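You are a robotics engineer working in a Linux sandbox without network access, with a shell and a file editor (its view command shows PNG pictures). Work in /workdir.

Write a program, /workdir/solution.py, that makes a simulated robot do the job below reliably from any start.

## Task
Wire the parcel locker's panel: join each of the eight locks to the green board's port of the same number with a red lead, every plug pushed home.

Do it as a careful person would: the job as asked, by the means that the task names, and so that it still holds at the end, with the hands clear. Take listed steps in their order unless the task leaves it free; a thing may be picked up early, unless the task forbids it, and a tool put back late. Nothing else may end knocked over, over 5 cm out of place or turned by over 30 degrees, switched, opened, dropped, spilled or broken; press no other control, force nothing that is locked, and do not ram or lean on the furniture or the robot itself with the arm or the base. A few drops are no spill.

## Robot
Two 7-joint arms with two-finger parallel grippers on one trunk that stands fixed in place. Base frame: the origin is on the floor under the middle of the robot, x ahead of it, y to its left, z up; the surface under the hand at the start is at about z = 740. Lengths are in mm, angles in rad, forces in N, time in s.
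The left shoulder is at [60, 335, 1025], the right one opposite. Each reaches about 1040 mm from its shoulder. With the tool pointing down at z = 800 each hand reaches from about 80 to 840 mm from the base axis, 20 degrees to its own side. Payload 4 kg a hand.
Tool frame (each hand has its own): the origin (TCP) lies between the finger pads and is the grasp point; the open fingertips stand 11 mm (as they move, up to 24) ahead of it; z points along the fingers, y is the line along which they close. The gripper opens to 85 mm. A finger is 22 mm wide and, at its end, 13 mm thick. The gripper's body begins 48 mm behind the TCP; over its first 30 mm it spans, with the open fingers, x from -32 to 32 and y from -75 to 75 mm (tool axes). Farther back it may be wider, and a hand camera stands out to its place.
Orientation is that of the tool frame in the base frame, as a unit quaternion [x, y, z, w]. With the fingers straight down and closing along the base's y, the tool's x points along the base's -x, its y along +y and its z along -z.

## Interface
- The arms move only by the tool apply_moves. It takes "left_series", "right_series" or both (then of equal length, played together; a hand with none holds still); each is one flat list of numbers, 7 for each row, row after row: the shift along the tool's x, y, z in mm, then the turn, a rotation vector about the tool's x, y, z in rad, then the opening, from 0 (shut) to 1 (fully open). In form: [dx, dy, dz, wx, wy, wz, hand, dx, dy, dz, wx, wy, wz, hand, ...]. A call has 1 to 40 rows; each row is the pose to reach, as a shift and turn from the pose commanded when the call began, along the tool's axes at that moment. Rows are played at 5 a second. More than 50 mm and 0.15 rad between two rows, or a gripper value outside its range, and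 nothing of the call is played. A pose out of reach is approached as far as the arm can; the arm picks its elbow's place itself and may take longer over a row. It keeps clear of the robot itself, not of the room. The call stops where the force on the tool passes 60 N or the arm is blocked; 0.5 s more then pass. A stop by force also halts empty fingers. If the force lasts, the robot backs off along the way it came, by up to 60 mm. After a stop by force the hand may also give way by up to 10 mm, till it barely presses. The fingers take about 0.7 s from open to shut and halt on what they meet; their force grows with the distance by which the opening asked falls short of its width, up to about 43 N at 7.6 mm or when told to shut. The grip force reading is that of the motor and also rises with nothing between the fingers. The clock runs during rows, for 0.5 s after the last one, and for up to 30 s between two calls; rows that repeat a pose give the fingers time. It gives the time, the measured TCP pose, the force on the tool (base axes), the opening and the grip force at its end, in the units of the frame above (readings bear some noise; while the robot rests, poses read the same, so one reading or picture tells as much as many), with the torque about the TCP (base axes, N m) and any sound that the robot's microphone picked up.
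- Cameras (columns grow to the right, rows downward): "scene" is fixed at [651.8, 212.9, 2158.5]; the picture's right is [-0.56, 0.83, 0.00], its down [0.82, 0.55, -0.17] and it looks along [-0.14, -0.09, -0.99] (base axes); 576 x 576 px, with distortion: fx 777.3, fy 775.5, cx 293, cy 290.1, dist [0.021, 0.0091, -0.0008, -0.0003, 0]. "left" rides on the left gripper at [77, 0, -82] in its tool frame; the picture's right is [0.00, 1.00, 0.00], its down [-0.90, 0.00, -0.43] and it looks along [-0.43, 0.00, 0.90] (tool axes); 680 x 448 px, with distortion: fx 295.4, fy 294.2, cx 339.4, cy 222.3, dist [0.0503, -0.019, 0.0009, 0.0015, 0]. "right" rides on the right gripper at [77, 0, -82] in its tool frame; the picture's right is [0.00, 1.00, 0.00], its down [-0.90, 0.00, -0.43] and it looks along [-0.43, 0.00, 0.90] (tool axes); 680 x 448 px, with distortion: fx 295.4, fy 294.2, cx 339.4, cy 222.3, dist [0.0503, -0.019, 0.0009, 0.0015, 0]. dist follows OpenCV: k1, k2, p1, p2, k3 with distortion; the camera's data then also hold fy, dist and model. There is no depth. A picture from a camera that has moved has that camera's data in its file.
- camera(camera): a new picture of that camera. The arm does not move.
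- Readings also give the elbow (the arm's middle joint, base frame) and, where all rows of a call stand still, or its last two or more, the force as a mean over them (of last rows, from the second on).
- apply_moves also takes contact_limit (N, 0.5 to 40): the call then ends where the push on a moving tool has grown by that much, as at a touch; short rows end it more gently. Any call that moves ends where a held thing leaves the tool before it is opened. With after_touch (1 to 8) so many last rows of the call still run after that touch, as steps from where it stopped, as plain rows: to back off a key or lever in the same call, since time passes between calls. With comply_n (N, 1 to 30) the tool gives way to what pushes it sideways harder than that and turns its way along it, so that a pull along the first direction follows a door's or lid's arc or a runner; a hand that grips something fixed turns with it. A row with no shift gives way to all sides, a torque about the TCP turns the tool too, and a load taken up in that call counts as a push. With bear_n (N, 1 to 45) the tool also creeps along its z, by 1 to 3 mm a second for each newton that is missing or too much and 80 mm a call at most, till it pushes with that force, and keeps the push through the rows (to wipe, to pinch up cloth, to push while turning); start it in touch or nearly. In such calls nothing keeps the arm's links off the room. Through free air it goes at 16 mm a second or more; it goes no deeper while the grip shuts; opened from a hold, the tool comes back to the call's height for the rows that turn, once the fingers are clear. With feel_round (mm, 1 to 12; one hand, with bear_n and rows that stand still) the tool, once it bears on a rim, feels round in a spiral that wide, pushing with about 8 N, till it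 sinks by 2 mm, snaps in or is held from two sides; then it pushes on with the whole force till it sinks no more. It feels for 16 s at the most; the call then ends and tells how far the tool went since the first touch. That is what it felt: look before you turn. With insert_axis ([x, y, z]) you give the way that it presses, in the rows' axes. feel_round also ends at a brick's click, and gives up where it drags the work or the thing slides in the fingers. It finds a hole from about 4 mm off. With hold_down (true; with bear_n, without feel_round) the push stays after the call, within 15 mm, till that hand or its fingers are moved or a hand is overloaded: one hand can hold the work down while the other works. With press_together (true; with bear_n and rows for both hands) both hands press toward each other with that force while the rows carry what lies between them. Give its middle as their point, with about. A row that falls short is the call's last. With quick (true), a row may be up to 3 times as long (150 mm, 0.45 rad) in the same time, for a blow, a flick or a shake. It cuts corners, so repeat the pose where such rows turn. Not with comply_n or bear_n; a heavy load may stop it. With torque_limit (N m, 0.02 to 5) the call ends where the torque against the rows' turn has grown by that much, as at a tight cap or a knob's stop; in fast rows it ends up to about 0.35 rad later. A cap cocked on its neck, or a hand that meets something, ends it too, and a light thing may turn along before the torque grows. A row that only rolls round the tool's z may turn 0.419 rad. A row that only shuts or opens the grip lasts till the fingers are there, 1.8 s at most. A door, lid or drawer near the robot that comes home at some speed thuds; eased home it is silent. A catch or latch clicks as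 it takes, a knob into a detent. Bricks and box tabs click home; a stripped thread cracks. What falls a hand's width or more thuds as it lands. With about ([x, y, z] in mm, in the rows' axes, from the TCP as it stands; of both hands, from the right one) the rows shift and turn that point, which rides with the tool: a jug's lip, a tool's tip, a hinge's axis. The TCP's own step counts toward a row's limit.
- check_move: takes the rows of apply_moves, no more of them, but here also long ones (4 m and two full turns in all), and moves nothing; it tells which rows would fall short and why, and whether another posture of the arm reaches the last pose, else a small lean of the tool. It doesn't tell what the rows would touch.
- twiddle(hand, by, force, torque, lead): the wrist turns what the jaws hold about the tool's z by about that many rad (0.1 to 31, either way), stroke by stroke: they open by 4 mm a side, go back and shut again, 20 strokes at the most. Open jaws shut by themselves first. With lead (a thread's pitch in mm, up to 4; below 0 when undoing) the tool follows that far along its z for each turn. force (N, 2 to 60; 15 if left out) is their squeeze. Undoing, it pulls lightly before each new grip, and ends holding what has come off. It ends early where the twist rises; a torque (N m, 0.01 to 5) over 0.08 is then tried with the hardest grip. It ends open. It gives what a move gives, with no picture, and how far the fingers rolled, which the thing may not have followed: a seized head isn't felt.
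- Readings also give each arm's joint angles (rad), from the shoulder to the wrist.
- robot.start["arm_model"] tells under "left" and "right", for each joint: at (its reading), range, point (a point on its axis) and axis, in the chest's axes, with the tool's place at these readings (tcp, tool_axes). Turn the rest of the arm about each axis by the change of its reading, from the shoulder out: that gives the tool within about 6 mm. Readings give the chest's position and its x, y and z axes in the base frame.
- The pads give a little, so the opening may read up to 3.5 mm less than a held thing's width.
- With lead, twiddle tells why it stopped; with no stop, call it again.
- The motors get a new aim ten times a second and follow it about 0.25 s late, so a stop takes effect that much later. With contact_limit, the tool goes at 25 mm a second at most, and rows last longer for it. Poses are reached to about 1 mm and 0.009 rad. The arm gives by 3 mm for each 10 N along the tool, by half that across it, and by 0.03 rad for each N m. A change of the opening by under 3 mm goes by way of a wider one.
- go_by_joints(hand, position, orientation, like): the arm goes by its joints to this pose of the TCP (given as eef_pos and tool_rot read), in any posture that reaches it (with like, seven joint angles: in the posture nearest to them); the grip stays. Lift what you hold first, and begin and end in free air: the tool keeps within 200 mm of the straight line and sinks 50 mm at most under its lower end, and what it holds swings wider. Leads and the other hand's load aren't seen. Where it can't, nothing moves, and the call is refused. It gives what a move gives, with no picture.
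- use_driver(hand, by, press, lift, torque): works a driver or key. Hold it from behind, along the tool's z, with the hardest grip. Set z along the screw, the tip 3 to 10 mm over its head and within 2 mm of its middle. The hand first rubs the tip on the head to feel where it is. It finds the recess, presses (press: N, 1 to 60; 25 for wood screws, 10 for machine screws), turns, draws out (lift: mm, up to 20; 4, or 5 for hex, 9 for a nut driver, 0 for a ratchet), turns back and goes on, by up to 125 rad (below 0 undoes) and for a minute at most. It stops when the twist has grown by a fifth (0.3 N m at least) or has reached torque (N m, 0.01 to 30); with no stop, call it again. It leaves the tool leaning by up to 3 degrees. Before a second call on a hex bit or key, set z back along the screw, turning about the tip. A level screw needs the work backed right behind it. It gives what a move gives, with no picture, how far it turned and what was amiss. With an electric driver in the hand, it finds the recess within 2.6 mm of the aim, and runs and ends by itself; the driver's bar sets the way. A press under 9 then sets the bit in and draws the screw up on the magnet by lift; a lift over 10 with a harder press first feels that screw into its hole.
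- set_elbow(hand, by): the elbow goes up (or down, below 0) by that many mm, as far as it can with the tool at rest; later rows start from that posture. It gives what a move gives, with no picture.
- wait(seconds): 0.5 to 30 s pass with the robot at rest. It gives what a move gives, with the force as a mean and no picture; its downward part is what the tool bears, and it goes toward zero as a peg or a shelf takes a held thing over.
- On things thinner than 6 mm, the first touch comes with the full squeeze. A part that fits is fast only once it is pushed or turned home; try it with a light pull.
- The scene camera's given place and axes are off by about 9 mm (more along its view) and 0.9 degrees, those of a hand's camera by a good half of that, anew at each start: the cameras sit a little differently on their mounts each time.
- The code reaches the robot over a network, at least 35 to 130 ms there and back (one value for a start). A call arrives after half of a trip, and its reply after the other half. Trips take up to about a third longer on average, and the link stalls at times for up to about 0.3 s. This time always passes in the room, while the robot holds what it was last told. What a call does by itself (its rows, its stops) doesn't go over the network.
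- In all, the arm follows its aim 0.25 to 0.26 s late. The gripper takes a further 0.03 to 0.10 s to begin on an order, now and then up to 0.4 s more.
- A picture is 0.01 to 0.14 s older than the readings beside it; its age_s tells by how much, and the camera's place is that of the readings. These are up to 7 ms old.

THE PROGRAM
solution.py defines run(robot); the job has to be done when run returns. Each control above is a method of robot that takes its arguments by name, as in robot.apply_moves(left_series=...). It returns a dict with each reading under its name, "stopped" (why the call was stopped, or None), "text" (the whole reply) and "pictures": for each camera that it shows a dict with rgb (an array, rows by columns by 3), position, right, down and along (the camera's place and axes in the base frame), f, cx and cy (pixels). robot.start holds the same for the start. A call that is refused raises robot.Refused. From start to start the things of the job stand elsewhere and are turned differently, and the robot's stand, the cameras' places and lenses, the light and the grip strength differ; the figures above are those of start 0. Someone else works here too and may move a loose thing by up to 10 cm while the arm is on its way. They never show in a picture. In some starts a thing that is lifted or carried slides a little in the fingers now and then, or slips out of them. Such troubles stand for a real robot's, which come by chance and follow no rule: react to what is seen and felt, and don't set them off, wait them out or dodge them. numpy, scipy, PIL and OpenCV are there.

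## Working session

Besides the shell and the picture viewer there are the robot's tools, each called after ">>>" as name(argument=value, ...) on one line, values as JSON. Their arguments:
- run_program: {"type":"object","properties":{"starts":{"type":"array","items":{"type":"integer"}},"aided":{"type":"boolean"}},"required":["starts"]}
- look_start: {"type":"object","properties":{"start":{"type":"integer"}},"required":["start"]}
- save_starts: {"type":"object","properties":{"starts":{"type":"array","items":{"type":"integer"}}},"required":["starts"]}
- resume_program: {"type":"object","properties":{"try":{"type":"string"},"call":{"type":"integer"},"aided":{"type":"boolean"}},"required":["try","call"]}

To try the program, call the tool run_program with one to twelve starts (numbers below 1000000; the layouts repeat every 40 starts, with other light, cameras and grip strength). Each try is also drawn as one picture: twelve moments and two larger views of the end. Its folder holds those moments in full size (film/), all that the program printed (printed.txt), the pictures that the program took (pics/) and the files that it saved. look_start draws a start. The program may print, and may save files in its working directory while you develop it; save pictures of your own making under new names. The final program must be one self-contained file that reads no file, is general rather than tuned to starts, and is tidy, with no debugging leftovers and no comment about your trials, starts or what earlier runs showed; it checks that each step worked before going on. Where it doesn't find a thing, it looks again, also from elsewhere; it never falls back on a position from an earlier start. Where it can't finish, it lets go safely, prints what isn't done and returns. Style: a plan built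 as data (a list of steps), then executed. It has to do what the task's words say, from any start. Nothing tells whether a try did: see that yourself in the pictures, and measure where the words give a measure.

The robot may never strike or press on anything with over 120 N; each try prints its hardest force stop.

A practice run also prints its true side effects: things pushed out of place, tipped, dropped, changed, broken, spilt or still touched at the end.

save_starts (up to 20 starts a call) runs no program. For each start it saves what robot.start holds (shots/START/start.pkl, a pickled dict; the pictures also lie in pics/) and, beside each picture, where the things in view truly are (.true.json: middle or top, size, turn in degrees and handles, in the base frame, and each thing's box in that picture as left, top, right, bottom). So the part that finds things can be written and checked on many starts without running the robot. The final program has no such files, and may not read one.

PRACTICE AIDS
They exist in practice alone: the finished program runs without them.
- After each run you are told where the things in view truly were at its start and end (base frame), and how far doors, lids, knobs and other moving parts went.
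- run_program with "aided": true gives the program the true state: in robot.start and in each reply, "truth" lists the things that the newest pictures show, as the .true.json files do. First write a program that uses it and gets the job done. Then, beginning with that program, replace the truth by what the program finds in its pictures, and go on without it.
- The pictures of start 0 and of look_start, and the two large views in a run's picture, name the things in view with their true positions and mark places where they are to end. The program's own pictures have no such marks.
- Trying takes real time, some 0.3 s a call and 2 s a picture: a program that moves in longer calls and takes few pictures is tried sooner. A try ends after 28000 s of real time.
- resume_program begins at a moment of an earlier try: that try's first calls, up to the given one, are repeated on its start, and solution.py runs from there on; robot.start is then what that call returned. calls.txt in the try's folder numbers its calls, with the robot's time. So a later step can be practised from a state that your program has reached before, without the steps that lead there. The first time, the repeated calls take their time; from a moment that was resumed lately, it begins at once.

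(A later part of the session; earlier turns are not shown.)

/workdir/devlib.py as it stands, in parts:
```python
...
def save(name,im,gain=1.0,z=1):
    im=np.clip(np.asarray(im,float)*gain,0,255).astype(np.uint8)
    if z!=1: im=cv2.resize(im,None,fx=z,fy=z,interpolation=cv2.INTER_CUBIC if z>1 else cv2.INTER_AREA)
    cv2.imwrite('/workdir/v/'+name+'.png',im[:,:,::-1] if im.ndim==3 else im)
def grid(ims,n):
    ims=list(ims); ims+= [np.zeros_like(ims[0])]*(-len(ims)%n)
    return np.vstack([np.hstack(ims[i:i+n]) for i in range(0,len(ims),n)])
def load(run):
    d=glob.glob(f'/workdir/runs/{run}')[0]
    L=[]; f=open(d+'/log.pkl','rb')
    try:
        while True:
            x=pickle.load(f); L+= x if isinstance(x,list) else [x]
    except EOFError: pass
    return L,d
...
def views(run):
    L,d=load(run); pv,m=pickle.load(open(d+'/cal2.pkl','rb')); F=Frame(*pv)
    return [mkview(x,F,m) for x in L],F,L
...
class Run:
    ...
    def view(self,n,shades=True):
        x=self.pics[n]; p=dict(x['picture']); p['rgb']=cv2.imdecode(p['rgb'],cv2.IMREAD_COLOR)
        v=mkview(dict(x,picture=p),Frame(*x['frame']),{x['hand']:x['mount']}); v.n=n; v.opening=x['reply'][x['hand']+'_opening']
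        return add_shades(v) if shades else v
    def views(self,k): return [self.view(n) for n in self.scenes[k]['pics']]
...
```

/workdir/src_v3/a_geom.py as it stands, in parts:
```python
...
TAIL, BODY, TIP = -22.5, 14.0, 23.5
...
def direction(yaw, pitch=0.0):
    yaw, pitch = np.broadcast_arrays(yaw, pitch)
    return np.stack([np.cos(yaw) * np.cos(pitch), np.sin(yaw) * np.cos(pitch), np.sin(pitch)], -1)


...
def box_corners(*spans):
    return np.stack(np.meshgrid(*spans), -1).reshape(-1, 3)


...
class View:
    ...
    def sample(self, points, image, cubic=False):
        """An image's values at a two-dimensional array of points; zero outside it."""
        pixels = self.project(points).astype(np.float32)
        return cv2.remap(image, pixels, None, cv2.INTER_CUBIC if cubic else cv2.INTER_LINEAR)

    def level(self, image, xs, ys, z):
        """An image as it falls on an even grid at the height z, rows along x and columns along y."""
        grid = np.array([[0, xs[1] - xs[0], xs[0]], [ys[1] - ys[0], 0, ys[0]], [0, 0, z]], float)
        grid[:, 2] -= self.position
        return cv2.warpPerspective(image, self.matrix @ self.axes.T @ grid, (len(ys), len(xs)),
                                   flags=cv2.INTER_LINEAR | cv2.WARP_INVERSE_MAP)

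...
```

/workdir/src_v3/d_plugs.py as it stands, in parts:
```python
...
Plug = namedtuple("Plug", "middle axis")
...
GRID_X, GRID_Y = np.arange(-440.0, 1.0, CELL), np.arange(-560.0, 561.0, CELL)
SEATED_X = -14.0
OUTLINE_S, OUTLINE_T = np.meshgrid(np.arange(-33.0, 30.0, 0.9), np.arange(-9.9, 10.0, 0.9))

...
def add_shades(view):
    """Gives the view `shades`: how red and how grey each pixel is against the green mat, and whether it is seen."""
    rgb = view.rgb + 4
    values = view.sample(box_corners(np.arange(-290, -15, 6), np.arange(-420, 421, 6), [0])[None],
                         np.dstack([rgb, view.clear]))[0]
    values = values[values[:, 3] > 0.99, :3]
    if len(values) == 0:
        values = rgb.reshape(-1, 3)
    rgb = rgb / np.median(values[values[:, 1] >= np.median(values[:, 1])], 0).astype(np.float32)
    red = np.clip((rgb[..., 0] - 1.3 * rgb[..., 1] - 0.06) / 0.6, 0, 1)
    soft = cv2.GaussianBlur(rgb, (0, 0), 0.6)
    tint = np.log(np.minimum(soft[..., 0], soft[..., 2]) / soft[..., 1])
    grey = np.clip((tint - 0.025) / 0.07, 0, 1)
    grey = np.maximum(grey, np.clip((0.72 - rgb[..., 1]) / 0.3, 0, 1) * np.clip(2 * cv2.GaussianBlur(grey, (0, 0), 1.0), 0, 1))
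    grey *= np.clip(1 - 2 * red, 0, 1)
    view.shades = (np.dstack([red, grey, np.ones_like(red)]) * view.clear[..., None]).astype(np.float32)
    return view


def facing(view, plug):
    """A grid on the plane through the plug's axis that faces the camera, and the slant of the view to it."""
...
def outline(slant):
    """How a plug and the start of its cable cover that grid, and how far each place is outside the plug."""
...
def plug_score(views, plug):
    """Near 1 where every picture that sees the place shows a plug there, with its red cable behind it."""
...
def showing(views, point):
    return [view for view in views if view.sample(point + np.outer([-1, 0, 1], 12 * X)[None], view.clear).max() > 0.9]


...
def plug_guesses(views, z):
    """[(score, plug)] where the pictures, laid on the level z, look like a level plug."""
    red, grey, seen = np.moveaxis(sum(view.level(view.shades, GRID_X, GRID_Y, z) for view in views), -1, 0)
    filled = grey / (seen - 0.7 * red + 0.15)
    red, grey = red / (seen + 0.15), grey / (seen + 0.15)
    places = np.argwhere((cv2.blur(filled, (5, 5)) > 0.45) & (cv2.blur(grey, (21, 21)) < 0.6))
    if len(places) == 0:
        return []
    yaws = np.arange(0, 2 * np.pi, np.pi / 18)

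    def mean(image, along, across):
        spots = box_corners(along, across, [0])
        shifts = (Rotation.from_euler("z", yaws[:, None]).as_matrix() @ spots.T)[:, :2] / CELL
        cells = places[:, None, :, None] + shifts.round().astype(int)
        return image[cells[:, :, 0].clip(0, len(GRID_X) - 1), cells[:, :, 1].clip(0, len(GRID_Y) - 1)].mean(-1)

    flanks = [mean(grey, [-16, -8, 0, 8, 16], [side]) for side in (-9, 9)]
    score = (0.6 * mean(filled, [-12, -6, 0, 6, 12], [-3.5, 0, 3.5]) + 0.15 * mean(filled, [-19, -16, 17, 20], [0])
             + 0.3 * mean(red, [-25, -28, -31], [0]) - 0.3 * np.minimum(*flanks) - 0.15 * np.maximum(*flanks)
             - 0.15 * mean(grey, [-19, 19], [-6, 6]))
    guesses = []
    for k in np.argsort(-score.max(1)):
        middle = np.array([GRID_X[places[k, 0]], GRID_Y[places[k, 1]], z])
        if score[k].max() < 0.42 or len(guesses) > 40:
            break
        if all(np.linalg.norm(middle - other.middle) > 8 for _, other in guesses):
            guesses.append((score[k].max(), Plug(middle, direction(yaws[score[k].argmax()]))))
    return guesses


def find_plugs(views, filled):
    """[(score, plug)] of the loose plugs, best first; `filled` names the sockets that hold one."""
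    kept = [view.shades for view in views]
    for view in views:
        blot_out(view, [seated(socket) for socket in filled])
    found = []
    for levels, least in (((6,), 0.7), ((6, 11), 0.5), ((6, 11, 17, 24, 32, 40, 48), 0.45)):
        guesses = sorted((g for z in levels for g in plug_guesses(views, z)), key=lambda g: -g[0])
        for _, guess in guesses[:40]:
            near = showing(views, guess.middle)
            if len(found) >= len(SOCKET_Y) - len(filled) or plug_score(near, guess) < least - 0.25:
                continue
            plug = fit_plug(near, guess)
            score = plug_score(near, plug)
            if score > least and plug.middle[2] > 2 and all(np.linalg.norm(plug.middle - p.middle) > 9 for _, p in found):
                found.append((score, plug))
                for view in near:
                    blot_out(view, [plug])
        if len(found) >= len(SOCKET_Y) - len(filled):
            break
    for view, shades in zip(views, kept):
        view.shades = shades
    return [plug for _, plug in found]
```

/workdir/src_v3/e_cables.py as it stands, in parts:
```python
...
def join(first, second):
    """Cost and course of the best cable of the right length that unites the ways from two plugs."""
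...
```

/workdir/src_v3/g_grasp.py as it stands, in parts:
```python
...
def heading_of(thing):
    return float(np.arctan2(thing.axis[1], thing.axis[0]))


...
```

View /workdir/v/a.png

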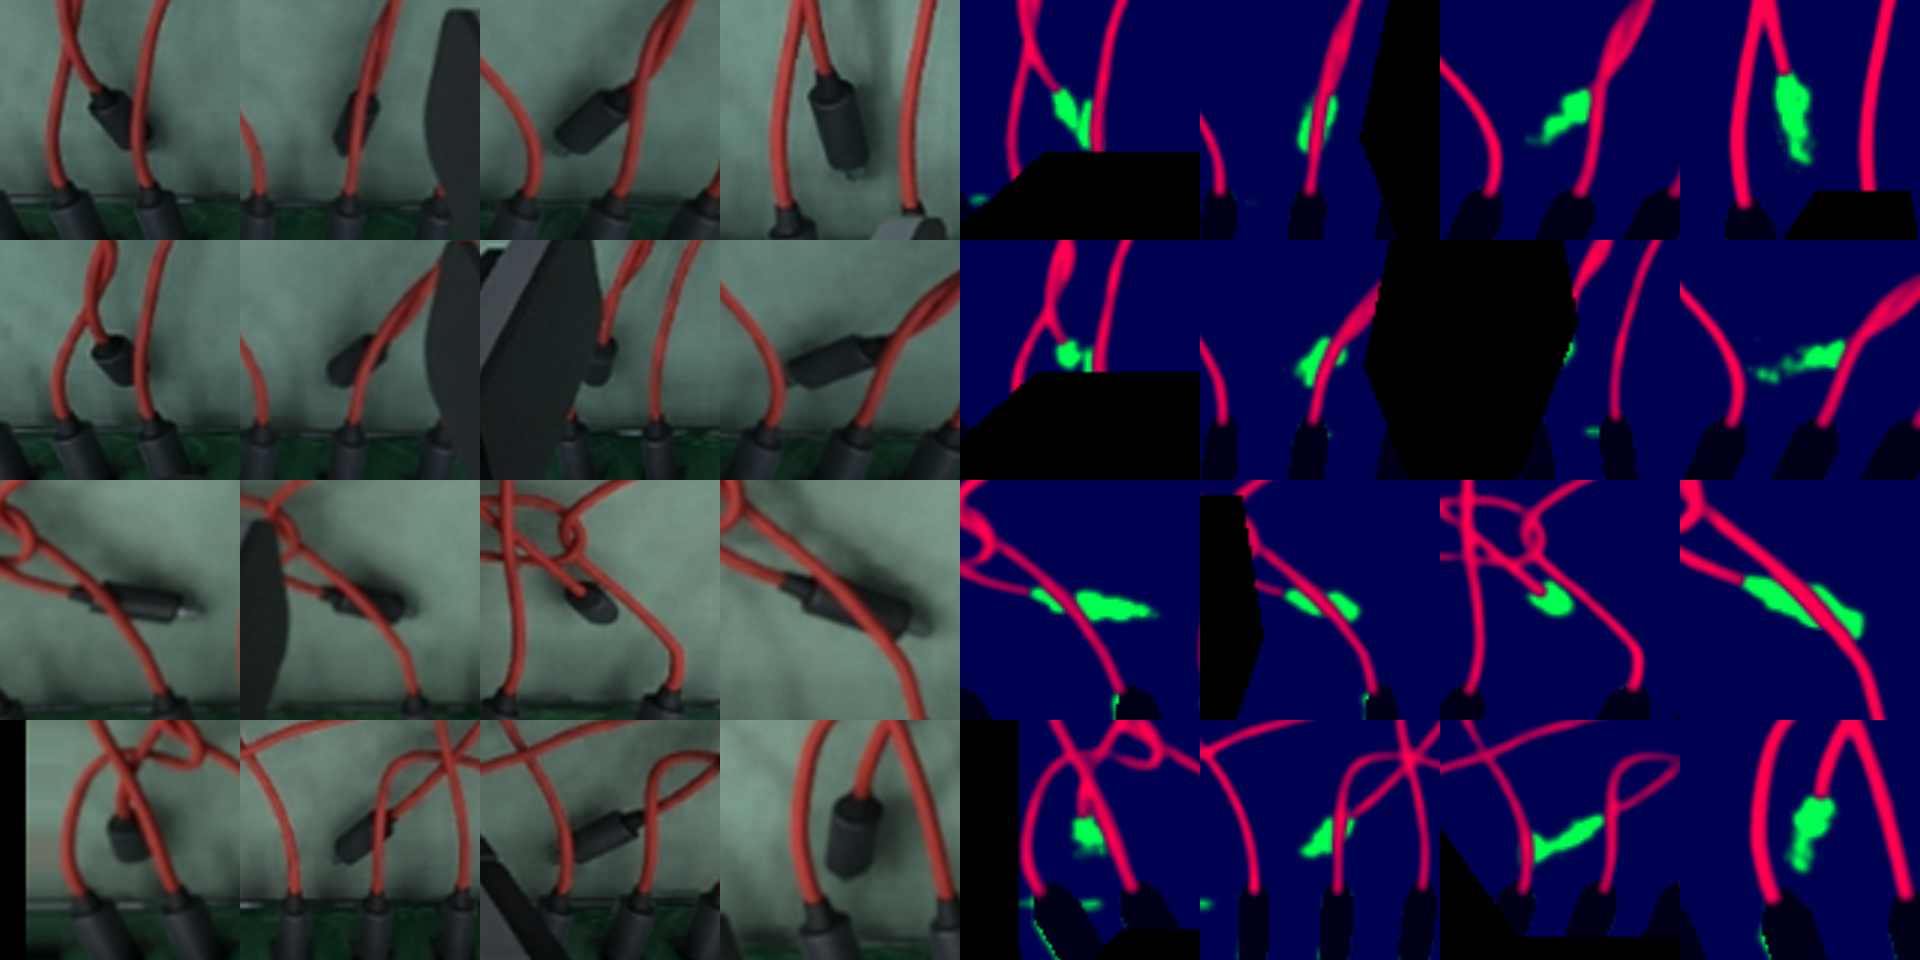

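```bash
cd /workdir && cat > t17.py <<'EOF'
exec(open('/workdir/devlib.py').read())
def ratio(view):
    rgb = view.rgb + 4
    values = view.sample(box_corners(np.arange(-290, -15, 6), np.arange(-420, 421, 6), [0])[None], np.dstack([rgb, view.clear]))[0]
    values = values[values[:, 3] > 0.99, :3]
    med=np.median(values[values[:, 1] >= np.median(values[:, 1])], 0).astype(np.float32)
    rgb = rgb / med
    g=cv2.GaussianBlur(rgb[...,1],(0,0),1.0)
    bg=cv2.morphologyEx(g,cv2.MORPH_CLOSE,np.ones((31,31),np.uint8))
    return rgb.max(2)/bg,med
for d in sorted(glob.glob('runs/013_start*')+glob.glob('runs/009_start*')):
    R=Run(d.split('/')[1]); out={'core':[],'rim':[],'mat':[],'g':[],'grim':[]}
    for k in (0,10):
        V=R.views(k)
        for v in V[2:6]:
            r,med=ratio(v)
            for (m,a),so in R.scenes[k]['ends']:
                if so: continue
                p=Plug(m,a); pts,sl=facing(v,p); body,cable,gap=outline(sl)
                red,grey,seen=np.moveaxis(v.sample(pts,v.shades),-1,0); rr=v.sample(pts,r)
                ok=(seen>0.99)&(red<0.1)
                c=ok&(gap<-1.2)&(abs(OUTLINE_S)<BODY); e=ok&(gap>1.5)&(gap<4)&(OUTLINE_S>TAIL)
                out['core']+=list(rr[c]); out['rim']+=list(rr[e]); out['g']+=list(grey[c]); out['grim']+=list(grey[e])
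    print(d[5:],med.round(),'core',np.percentile(out['core'],[10,50,90]),'rim',np.percentile(out['rim'],[1,5,20,50]),'grey %.2f %.2f'%(np.mean(out['g']),np.mean(out['grim'])))
EOF
python3 t17.py
```

```text
009_start0 [104. 128. 112.] core [0.27 0.44 0.69] rim [0.38 0.45 0.6  0.89] grey 0.89 0.00
009_start1 [108. 132. 120.] core [0.29 0.45 0.67] rim [0.43 0.51 0.67 0.86] grey 0.92 0.01
009_start10 [ 91. 105.  87.] core [0.26 0.46 0.71] rim [0.39 0.47 0.62 0.89] grey 0.87 0.00
009_start2 [85. 99. 85.] core [0.28 0.45 0.67] rim [0.37 0.48 0.63 0.86] grey 0.92 0.02
009_start22 [110. 134. 119.] core [0.32 0.46 0.67] rim [0.4  0.49 0.65 0.87] grey 0.90 0.00
009_start3 [102. 120. 103.] core [0.29 0.46 0.68] rim [0.39 0.47 0.64 0.88] grey 0.92 0.00
009_start4 [113. 134. 115.] core [0.28 0.44 0.63] rim [0.36 0.47 0.63 0.87] grey 0.91 0.00
009_start5 [128. 160. 148.] core [0.3  0.45 0.66] rim [0.34 0.46 0.62 0.85] grey 0.89 0.03
009_start6 [ 90. 109.  96.] core [0.28 0.45 0.65] rim [0.38 0.48 0.62 0.87] grey 0.87 0.00
009_start7 [ 94. 118. 108.] core [0.27 0.43 0.61] rim [0.42 0.5  0.68 0.87] grey 0.85 0.00
009_start8 [102. 128. 120.] core [0.29 0.46 0.64] rim [0.4  0.52 0.69 0.87] grey 0.88 0.01
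009_start9 [ 95. 115. 103.] core [0.29 0.46 0.63] rim [0.41 0.48 0.61 0.88] grey 0.91 0.00
013_start11 [ 98. 115.  99.] core [0.28 0.45 0.66] rim [0.43 0.52 0.67 0.86] grey 0.91 0.00
013_start12 [ 95. 116. 106.] core [0.29 0.45 0.62] rim [0.42 0.5  0.67 0.88] grey 0.85 0.00
013_start13 [106. 134. 123.] core [0.28 0.44 0.65] rim [0.38 0.48 0.66 0.86] grey 0.89 0.00
013_start14 [ 98. 119. 108.] core [0.27 0.43 0.62] rim [0.34 0.48 0.64 0.86] grey 0.89 0.02
013_start15 [ 96. 115. 100.] core [0.29 0.45 0.62] rim [0.42 0.5  0.66 0.87] grey 0.90 0.00
013_start16 [ 96. 111.  96.] core [0.27 0.44 0.7 ] rim [0.32 0.47 0.66 0.88] grey 0.90 0.03
013_start17 [ 97. 112.  95.] core [0.28 0.46 0.69] rim [0.38 0.47 0.64 0.87] grey 0.93 0.01
013_start18 [117. 148. 138.] core [0.31 0.46 0.62] rim [0.38 0.49 0.63 0.87] grey 0.87 0.00
013_start19 [ 86. 103.  93.] core [0.28 0.44 0.62] rim [0.42 0.5  0.63 0.87] grey 0.86 0.00
013_start20 [ 96. 119. 108.] core [0.28 0.45 0.65] rim [0.39 0.5  0.63 0.89] grey 0.84 0.00
013_start21 [ 97. 112.  92.] core [0.27 0.45 0.67] rim [0.33 0.46 0.65 0.89] grey 0.92 0.00
013_start23 [ 92. 115. 104.] core [0.29 0.45 0.64] rim [0.4  0.49 0.66 0.86] grey 0.86 0.01
```

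```bash
cd /workdir && cat > t18.py <<'EOF'
exec(open('/workdir/devlib.py').read())
def feats(view):
    rgb = view.rgb + 4
    values = view.sample(box_corners(np.arange(-290, -15, 6), np.arange(-420, 421, 6), [0])[None], np.dstack([rgb, view.clear]))[0]
    values = values[values[:, 3] > 0.99, :3]
    med=np.median(values[values[:, 1] >= np.median(values[:, 1])], 0).astype(np.float32)
    rgb = rgb / med
    soft = cv2.GaussianBlur(rgb, (0, 0), 0.6)
    bg=cv2.morphologyEx(soft[...,1],cv2.MORPH_CLOSE,np.ones((31,31),np.uint8))
    return np.dstack([np.log(soft[...,0]/soft[...,1]),np.log(soft[...,2]/soft[...,1]),rgb.max(2)/bg,rgb[...,1]]).astype(np.float32)
D={'core':[],'rim':[],'hard':[],'hrim':[]}
def add(V,plugs,a,b):
    for v in V:
        f=feats(v)
        for p in plugs:
            pts,sl=facing(v,p); body,cable,gap=outline(sl)
            red,grey,seen=np.moveaxis(v.sample(pts,v.shades),-1,0); rr=np.dstack([v.sample(pts,f),grey])
            ok=(seen>0.99)&(red<0.1)
            D[a].append(rr[ok&(gap<-1.2)&(abs(OUTLINE_S)<BODY)][::2]); D[b].append(rr[ok&(gap>1.5)&(gap<4)&(OUTLINE_S>TAIL)][::2])
for d in sorted(glob.glob('runs/013_start*')+glob.glob('runs/009_start*')):
    R=Run(d.split('/')[1])
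    for k in range(0,min(len(R.scenes),20),2):
        ps=[Plug(*p) for p,so in R.scenes[k]['ends'] if not so and p[0][0]>-340]
        near=[p for p in ps if p.middle[0]>-62 and k>6]
        if k in(0,10) or near:
            V=R.views(k)
            if k in (0,10): add(V[2:6],ps,'core','rim')
            add(V,near,'hard','hrim')
for run,k,g in [('013_start18',18,Plug(np.array([-49.,-8.7,10.9]),direction(-0.02,-0.23))),('013_start18',22,Plug(np.array([-45.,-9.7,12.3]),direction(-0.3,-0.36))),('013_start14',14,Plug(np.array([-64.6,26.4,16]),direction(1.07,-0.07))),('013_start14',19,Plug(np.array([-40.7,-56.1,14.5]),direction(-0.66,-0.07)))]:
    D.setdefault('h2',[]); D.setdefault('r2',[]); add(Run(run).views(k),[g],'h2','r2')
D={k:np.vstack(v) for k,v in D.items()}; pickle.dump(D,open('pix.pkl','wb'))
ims=[]
for a,b in (('core','rim'),('hard','hrim'),('h2','r2')):
    print(a,len(D[a]),D[a][:,4].mean(),D[b][:,4].mean())
    for sel in (0,1):
        im=np.zeros((400,400,3))
        for c,key in ((0,a),(1,b)):
            x=D[key]; t=x[:,sel]
            H=np.histogram2d(x[:,2],t,[100,100],[[0.1,1.1],[-0.2,0.3]])[0]; H=cv2.resize(np.sqrt(H/H.max()),(400,400),interpolation=cv2.INTER_NEAREST); im[...,c]=255*H
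        im[::40,:,2]=150; im[:,::80,2]=150; im[:,160]=255; ims.append(im)
save('a',grid([ims[i] for i in (0,2,4,1,3,5)],3))
EOF
python3 t18.py
```

```text
core 202126 0.88793963 0.0076328237
hard 128809 0.85706675 0.038382184
h2 2760 0.6322739 0.0084249005
```

View /workdir/v/a.png

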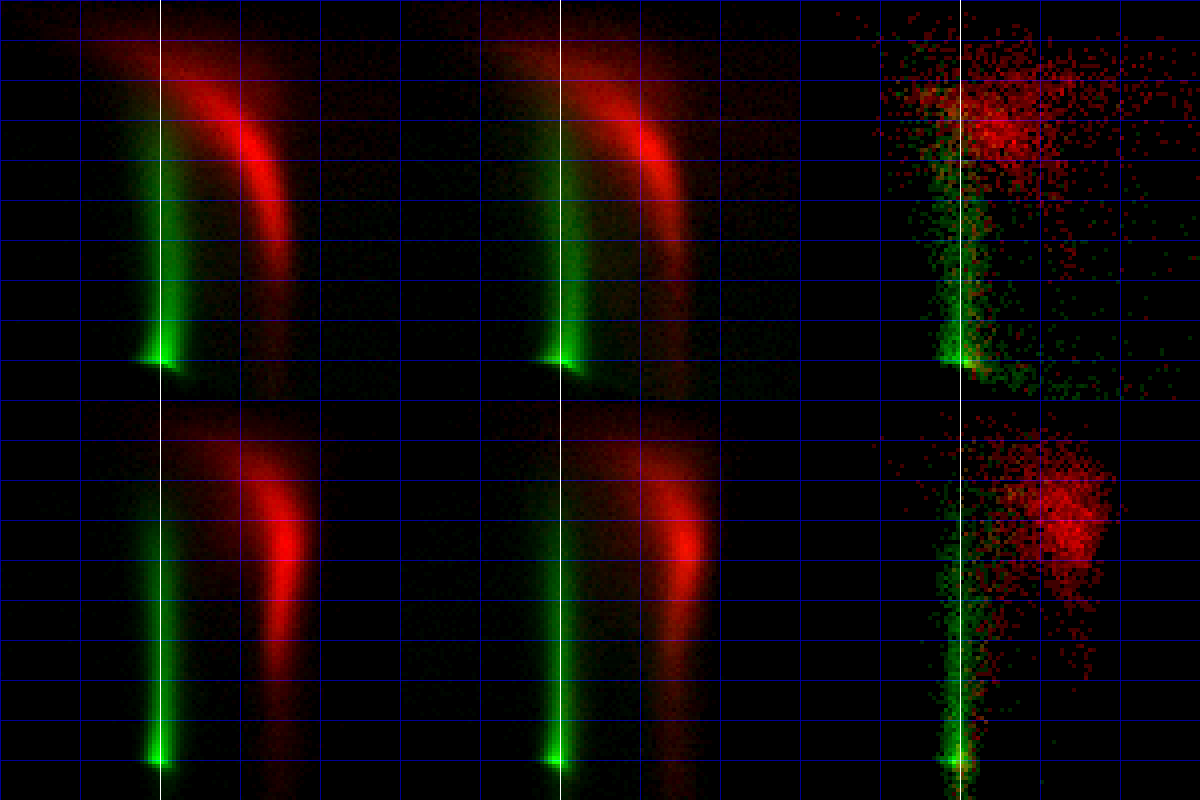

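```bash
cd /workdir && python3 - <<'EOF'
import pickle,numpy as np
D=pickle.load(open('pix.pkl','rb'))
for add,lo,w in [(0,.025,.07),(0.06,.025,.07),(0.12,.025,.07),(0.12,.035,.07),(0.2,.035,.07),(0.12,.04,.06),(1,.035,.07)]:
    print(add,lo,w,{k:round(float(np.clip((np.minimum(x[:,0]+add,x[:,1])-lo)/w,0,1).mean()),3) for k,x in D.items()})
EOF
ls t*.py shots | tr '\n' ' '; ls runs
```

```text
0 0.025 0.07 {'core': 0.775, 'rim': 0.004, 'hard': 0.729, 'hrim': 0.028, 'h2': 0.47, 'r2': 0.003}
0.06 0.025 0.07 {'core': 0.94, 'rim': 0.007, 'hard': 0.916, 'hrim': 0.041, 'h2': 0.757, 'r2': 0.011}
0.12 0.025 0.07 {'core': 0.971, 'rim': 0.007, 'hard': 0.958, 'hrim': 0.043, 'h2': 0.843, 'r2': 0.016}
0.12 0.035 0.07 {'core': 0.96, 'rim': 0.005, 'hard': 0.944, 'hrim': 0.04, 'h2': 0.808, 'r2': 0.009}
0.2 0.035 0.07 {'core': 0.964, 'rim': 0.005, 'hard': 0.95, 'hrim': 0.04, 'h2': 0.817, 'r2': 0.01}
0.12 0.04 0.06 {'core': 0.962, 'rim': 0.005, 'hard': 0.947, 'hrim': 0.039, 'h2': 0.811, 'r2': 0.008}
1 0.035 0.07 {'core': 0.965, 'rim': 0.005, 'hard': 0.95, 'hrim': 0.04, 'h2': 0.817, 'r2': 0.01}
t1.py t10.py t11.py t12.py t13.py t14.py t15.py t16.py t17.py t18.py t2.py t3.py t4.py t5.py t6.py t7.py t8.py t9.py  shots: 0 1 10 11 12 13 14 15 16 17 18 19 2 20 21 22 23 24 25 26 27 28 29 3 4 5 6 7 8 9 003_start0
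004_start0
004_start1
005_start0
006_start0
007_start22
007_start5
007_start6
007_start8
008_start1
008_start22
009_start0
009_start1
009_start10
009_start2
009_start22
009_start3
009_start4
009_start5
009_start6
009_start7
009_start8
009_start9
010_start0
011_start0
012_start3
013_start11
013_start12
013_start13
013_start14
013_start15
013_start16
013_start17
013_start18
013_start19
013_start20
013_start21
013_start23
```

```bash
cd /workdir && python3 - <<'EOF'
p='src/d_plugs.py'; s=open(p).read()
a=s.index("    tint = np.log(np.minimum"); b=s.index("    view.shades = (np.dstack([red, grey")
s=s[:a]+"""    grey = np.clip((np.log(soft[..., 2] / soft[..., 1]) - 0.035) / 0.07, 0, 1) * np.clip(1 - 2 * red, 0, 1)
"""+s[b:]
open(p,'w').write(s)
EOF
cat > t19.py <<'EOF'
exec(open('/workdir/devlib.py').read())
ims=[]
for d in sorted(glob.glob('runs/013_start*')+glob.glob('runs/009_start*')):
    R=Run(d.split('/')[1]); V=R.views(0)
    xs=np.arange(10,-440,-2.); ys=np.arange(560,-560,-2.)
    acc=sum(v.level(v.shades,xs,ys,0) for v in V); im=acc/(acc[...,2:]+0.05)
    prof=im[:,130:430,1].mean(1); edge=xs[150+np.argmax(prof[150:]>0.4)]
    mat=im[15:165,80:480,1]
    print(d[5:],'edge',edge,'seen to',xs[(acc[:,130:430,2]>0.5).mean(1)>0.5].min(),'mat grey p50 %.3f p90 %.3f'%tuple(np.percentile(mat,[50,90])))
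    ims.append(cv2.resize(im*[255,255,60],None,fx=0.8,fy=0.8,interpolation=cv2.INTER_AREA))
save('a',grid(ims,4))
EOF
python3 t19.py
```

```text
009_start0 edge -364.0 seen to -378.0 mat grey p50 0.000 p90 0.000
009_start1 edge -290.0 seen to -378.0 mat grey p50 0.000 p90 0.000
009_start10 edge -290.0 seen to -372.0 mat grey p50 0.000 p90 0.000
009_start2 edge -290.0 seen to -380.0 mat grey p50 0.000 p90 0.000
009_start22 edge -290.0 seen to -370.0 mat grey p50 0.000 p90 0.000
009_start3 edge -290.0 seen to -372.0 mat grey p50 0.000 p90 0.000
009_start4 edge -290.0 seen to -376.0 mat grey p50 0.000 p90 0.000
009_start5 edge -370.0 seen to -376.0 mat grey p50 0.000 p90 0.000
009_start6 edge -290.0 seen to -378.0 mat grey p50 0.000 p90 0.000
009_start7 edge -290.0 seen to -378.0 mat grey p50 0.000 p90 0.000
009_start8 edge -290.0 seen to -374.0 mat grey p50 0.000 p90 0.000
009_start9 edge -290.0 seen to -374.0 mat grey p50 0.000 p90 0.000
013_start11 edge -290.0 seen to -378.0 mat grey p50 0.000 p90 0.000
013_start12 edge -290.0 seen to -378.0 mat grey p50 0.000 p90 0.000
013_start13 edge -290.0 seen to -376.0 mat grey p50 0.000 p90 0.000
013_start14 edge -374.0 seen to -378.0 mat grey p50 0.000 p90 0.000
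013_start15 edge -290.0 seen to -382.0 mat grey p50 0.000 p90 0.000
013_start16 edge -290.0 seen to -378.0 mat grey p50 0.000 p90 0.000
013_start17 edge -290.0 seen to -372.0 mat grey p50 0.000 p90 0.000
013_start18 edge -290.0 seen to -376.0 mat grey p50 0.000 p90 0.000
013_start19 edge -290.0 seen to -378.0 mat grey p50 0.000 p90 0.000
013_start20 edge -290.0 seen to -378.0 mat grey p50 0.000 p90 0.000
013_start21 edge -374.0 seen to -376.0 mat grey p50 0.000 p90 0.000
013_start23 edge -290.0 seen to -372.0 mat grey p50 0.000 p90 0.000
```

View /workdir/v/a.png

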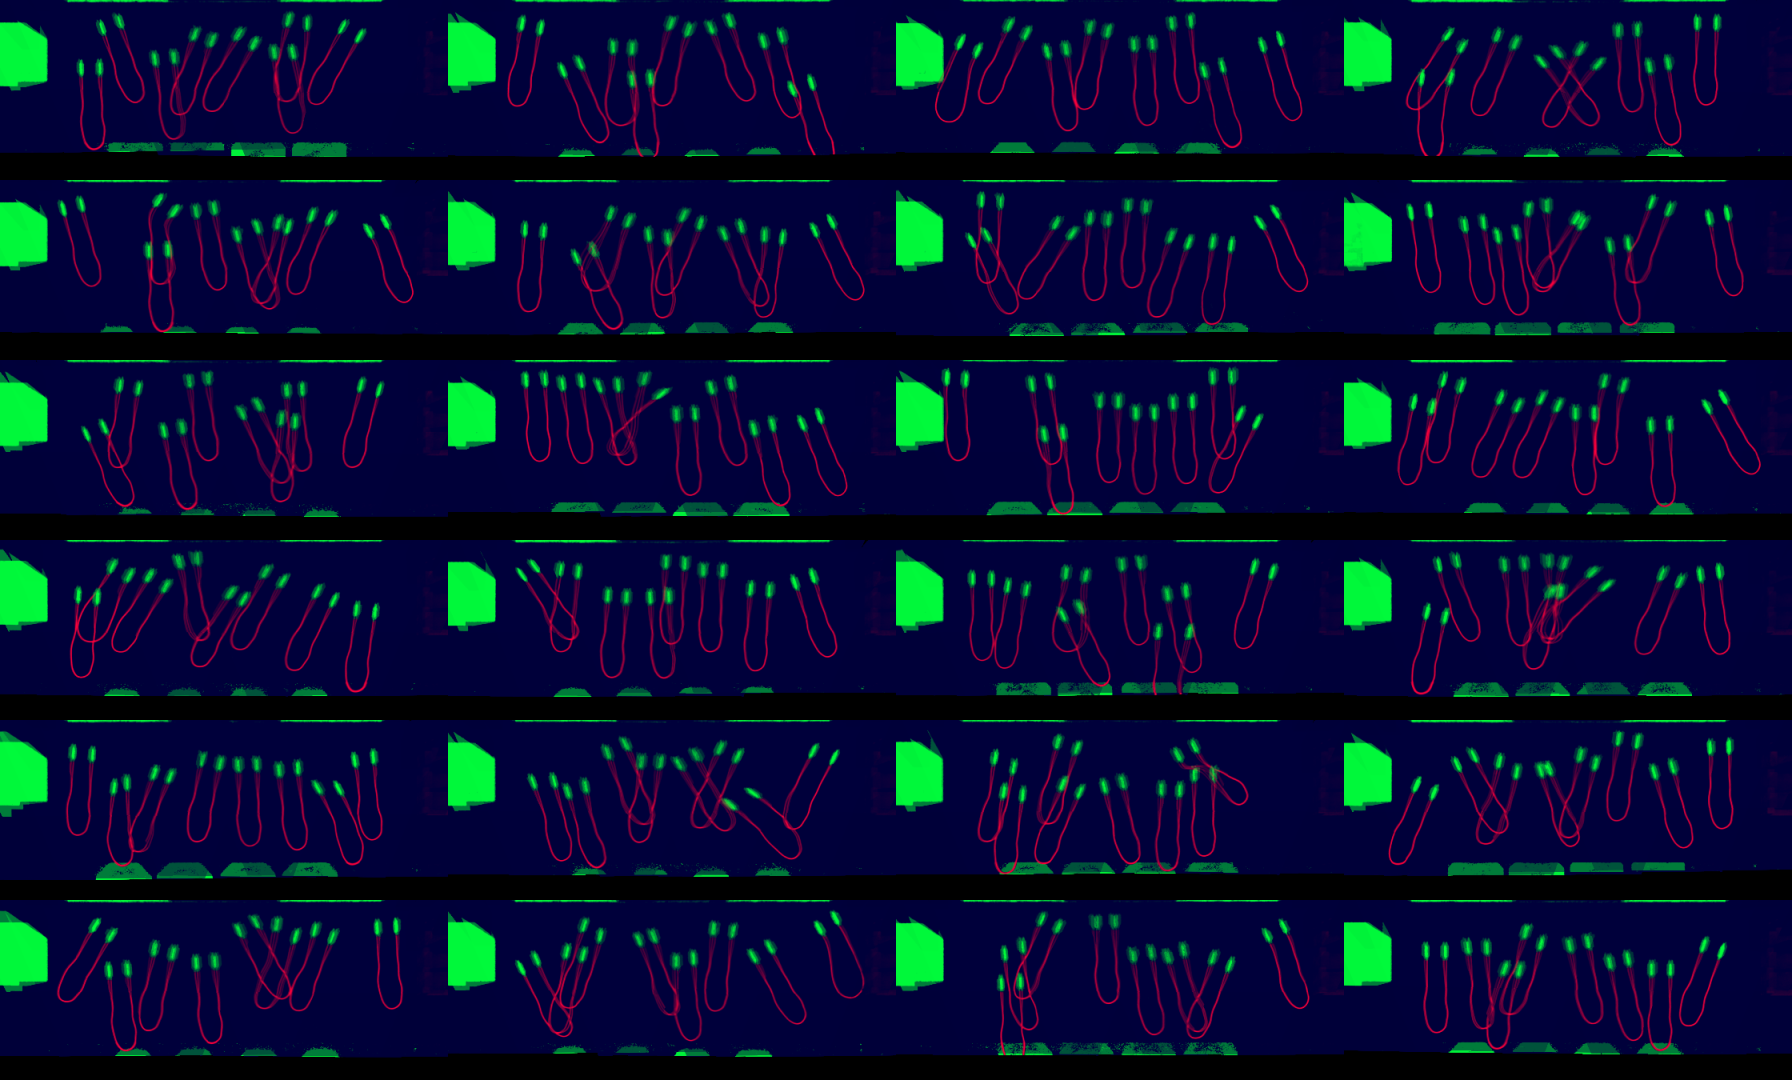

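```bash
cd /workdir && cat > t20.py <<'EOF'
exec(open('/workdir/devlib.py').read())
ims=[]
for run in ('013_start13','013_start18'):
    R=Run(run); V=R.views(0)
    for v in V[:2]: ims.append(v.rgb*1.3); 
    ims.append(V[1].shades*[255,255,60])
save('a',grid(ims,3),z=0.9)
EOF
python3 t20.py
```

```text
(no output)
```

View /workdir/v/a.png

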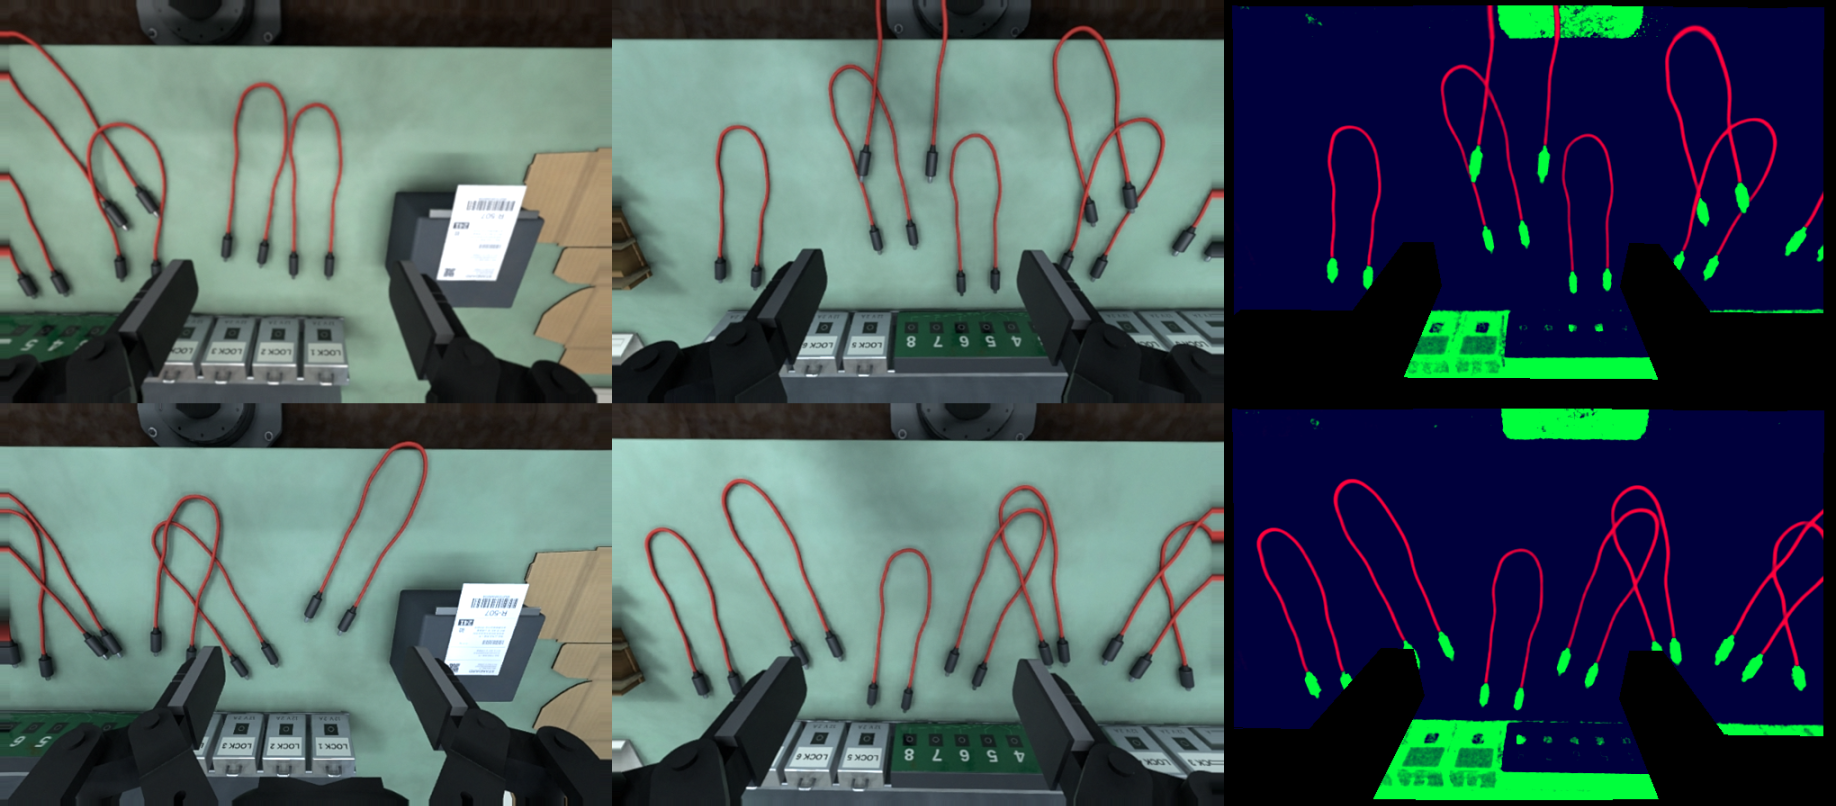

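```bash
cd /workdir && python3 - <<'EOF'
p='src/d_plugs.py'; s=open(p).read()
def rep(a,b):
    global s
    assert s.count(a)==1,a
    s=s.replace(a,b)
rep("SEATED_X = -14.0\n","SEATED_X, TABLE_EDGE_X = -14.0, -345.0\n")
rep("(cv2.blur(grey, (21, 21)) < 0.6))","(cv2.blur(grey, (21, 21)) < 0.6) & (GRID_X[:, None] > TABLE_EDGE_X))")
rep('"""[(score, plug)] of the loose plugs, best first;','"""The loose plugs, clearest first;')
open(p,'w').write(s)
EOF
cat > t21.py <<'EOF'
exec(open('/workdir/devlib.py').read())
cv2.setNumThreads(1)
runs=sorted(glob.glob('runs/013_start*')+glob.glob('runs/009_start*'))[int(sys.argv[1])::2]
_ps=plug_score
for d in runs:
    R=Run(d.split('/')[1]); diffs=[]; scores=[]
    for k in [0]+list(range(5,min(len(R.scenes),27))):
        s=R.scenes[k]; old=[Plug(*p) for p,so in s['ends'] if not so]; filled={so for p,so in s['ends'] if so}
        if len(filled)==16: continue
        V=R.views(k); t=time.time(); new=find_plugs(V,filled); t=time.time()-t
        sc=[plug_score(showing(V,p.middle),p) for p in new]; scores+=sc
        used=set(); msg=''
        for p,c in zip(new,sc):
            dd=[np.linalg.norm(p.middle-q.middle) for q in old]; j=int(np.argmin(dd)) if dd else None
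            if j is not None and dd[j]<4: used.add(j); diffs.append(np.r_[p.middle-old[j].middle,(p.middle-old[j].middle)@p.axis,np.degrees(np.arccos(min(1,abs(p.axis@old[j].axis))))])
            else: msg+=' +%s|%.0f s%.2f'%(p.middle.round().astype(int),np.degrees(heading_of(p)),c)
        msg+=''.join(' -%s|%.0f'%(q.middle.round().astype(int),np.degrees(heading_of(q))) for j,q in enumerate(old) if j not in used)
        if msg or len(new)+len(filled)!=16: print(' ',d[5:],k,'n',len(new)+len(filled),msg,flush=True)
    diffs=np.array(diffs); print(d[5:],len(diffs),'mean',diffs.mean(0),'sd',diffs.std(0),'scores',np.percentile(scores,[0,2,50]),flush=True)
EOF
export OMP_NUM_THREADS=1; (python3 t21.py 0 > o0.txt 2>&1 &  python3 t21.py 1 > o1.txt 2>&1; wait); cat o0.txt o1.txt | cut -c1-200
```

```text
009_start0 106 mean [ 0.49  0.16 -0.22  0.66  1.06] sd [0.45 0.51 0.17 0.49 0.82] scores [0.64 0.65 0.81]
009_start10 93 mean [ 0.71 -0.19 -0.21  0.8   0.71] sd [0.64 0.37 0.27 0.64 0.53] scores [0.61 0.65 0.85]
009_start22 132 mean [ 0.59 -0.05 -0.14  0.61  0.87] sd [0.44 0.27 0.18 0.47 0.5 ] scores [0.79 0.79 0.84]
  009_start4 16 n 16  +[-14 -86  38]|5 s0.80 -[-374   39   11]|83
  009_start4 18 n 16  +[ -11 -376   47]|-28 s0.21 -[-373   28   11]|85
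009_start4 87 mean [ 0.67  0.07 -0.19  0.73  1.12] sd [0.4  0.33 0.19 0.43 0.62] scores [0.21 0.68 0.83]
009_start6 177 mean [ 0.69  0.25 -0.09  0.79  0.7 ] sd [0.55 0.31 0.15 0.52 0.43] scores [0.61 0.68 0.83]
  009_start8 20 n 16  +[ -11 -376   47]|-28 s0.22
  009_start8 21 n 15 
  009_start8 22 n 16  +[ -11 -376   47]|-28 s0.22 -[-364   68   47]|-83
  009_start8 23 n 16  +[ -11 -376   47]|-28 s0.22
  009_start8 24 n 15  -[-376  160   11]|87
  009_start8 25 n 16  +[ -10 -376   47]|-28 s0.22
  009_start8 26 n 16  +[ -10 -376   47]|-28 s0.22
009_start8 121 mean [ 0.69 -0.18 -0.31  0.7   0.59] sd [0.53 0.36 0.34 0.56 0.43] scores [0.22 0.22 0.89]
013_start11 85 mean [ 0.54 -0.18 -0.2   0.61  0.59] sd [0.32 0.31 0.14 0.38 0.33] scores [0.77 0.78 0.87]
013_start13 103 mean [ 0.49 -0.02 -0.15  0.5   0.55] sd [0.49 0.2  0.21 0.46 0.33] scores [0.66 0.67 0.87]
013_start15 83 mean [ 0.77  0.08 -0.14  0.81  0.72] sd [0.37 0.28 0.12 0.38 0.41] scores [0.66 0.78 0.86]
013_start17 83 mean [ 0.53 -0.02 -0.19  0.55  0.6 ] sd [0.3  0.24 0.14 0.32 0.28] scores [0.71 0.76 0.88]
013_start19 85 mean [ 0.63 -0.05 -0.12  0.68  0.63] sd [0.53 0.36 0.19 0.56 0.42] scores [0.57 0.7  0.87]
013_start21 85 mean [ 0.47  0.26 -0.14  0.58  0.68] sd [0.36 0.33 0.16 0.39 0.53] scores [0.67 0.71 0.84]
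009_start1 97 mean [ 0.52 -0.04 -0.16  0.48  0.52] sd [0.39 0.24 0.19 0.48 0.36] scores [0.73 0.79 0.9 ]
009_start2 95 mean [ 0.61 -0.01 -0.25  0.64  0.79] sd [0.5  0.28 0.13 0.53 0.47] scores [0.69 0.71 0.85]
009_start3 84 mean [ 0.55  0.04 -0.2   0.61  0.71] sd [0.33 0.27 0.11 0.33 0.42] scores [0.67 0.67 0.84]
  009_start5 17 n 16  +[-25 100   7]|4 s0.65 -[-30 100   7]|2
009_start5 137 mean [ 0.89 -0.08 -0.29  1.09  0.89] sd [0.64 0.72 0.26 0.71 0.64] scores [0.65 0.71 0.86]
  009_start7 14 n 16  +[-21  60   7]|1 s0.72 -[-25  60  10]|1
009_start7 84 mean [ 0.83  0.03 -0.11  0.89  0.78] sd [0.51 0.32 0.37 0.5  0.59] scores [0.67 0.71 0.86]
009_start9 93 mean [ 0.74 -0.06 -0.17  0.79  0.77] sd [0.31 0.39 0.17 0.34 0.5 ] scores [0.62 0.72 0.88]
013_start12 84 mean [ 0.63 -0.06 -0.13  0.64  0.68] sd [0.46 0.28 0.27 0.49 0.53] scores [0.7  0.72 0.89]
  013_start14 9 n 16  +[-59  33  11]|57 s0.52 -[-62  33  15]|61
  013_start14 10 n 16  +[-57  35  10]|55 s0.56 -[-60  33  12]|53
  013_start14 13 n 16  +[-181  440   15]|-2 s0.51 -[-65  26  16]|60
  013_start14 14 n 16  +[-181  440   15]|-2 s0.52
  013_start14 15 n 16  +[-181  443   10]|-2 s0.46 -[-65  26  16]|61
  013_start14 16 n 15 
  013_start14 17 n 16  +[ -12 -376   47]|-28 s0.23
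  013_start14 19 n 16  +[-40 -54  11]|-32 s0.62 -[-376  -46   24]|-87
  013_start14 20 n 16  +[-42 -53  11]|-33 s0.56 -[-40 -57  15]|-37
013_start14 94 mean [ 0.49  0.08 -0.12  0.5   0.8 ] sd [0.48 0.33 0.25 0.48 0.83] scores [0.23 0.46 0.83]
  013_start16 8 n 16  +[  -5 -167    6]|-89 s0.65 -[  -7 -167   10]|-88
  013_start16 11 n 16  +[  -5 -167    6]|-90 s0.61 -[  -7 -167   10]|-89
013_start16 89 mean [ 0.52 -0.12 -0.28  0.57  0.86] sd [0.48 0.42 0.35 0.59 0.57] scores [0.61 0.64 0.83]
  013_start18 18 n 16  +[-48  -9  11]|-4 s0.61
  013_start18 20 n 16  +[-48 -10  10]|-4 s0.67
  013_start18 22 n 16  +[-45 -10  12]|-26 s0.50 -[-371   27   11]|-78
  013_start18 23 n 16  +[-45 -10  12]|-25 s0.47
  013_start18 24 n 16  +[-44 -11  12]|-20 s0.69
  013_start18 25 n 16  +[-46 -10  12]|-23 s0.54 -[-412  333    6]|74
  013_start18 26 n 16  +[ -12 -376   47]|-28 s0.22
013_start18 104 mean [ 0.65  0.18 -0.08  0.73  0.47] sd [0.42 0.29 0.27 0.39 0.44] scores [0.22 0.51 0.9 ]
  013_start20 0 n 16  +[ -40 -404    6]|29 s0.78 -[ -43 -403   10]|28
013_start20 84 mean [ 0.69  0.15 -0.17  0.82  0.54] sd [0.52 0.48 0.38 0.53 0.37] scores [0.68 0.7  0.87]
013_start23 96 mean [ 0.6  -0.16 -0.09  0.63  0.67] sd [0.48 0.39 0.27 0.57 0.42] scores [0.78 0.79 0.91]
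```

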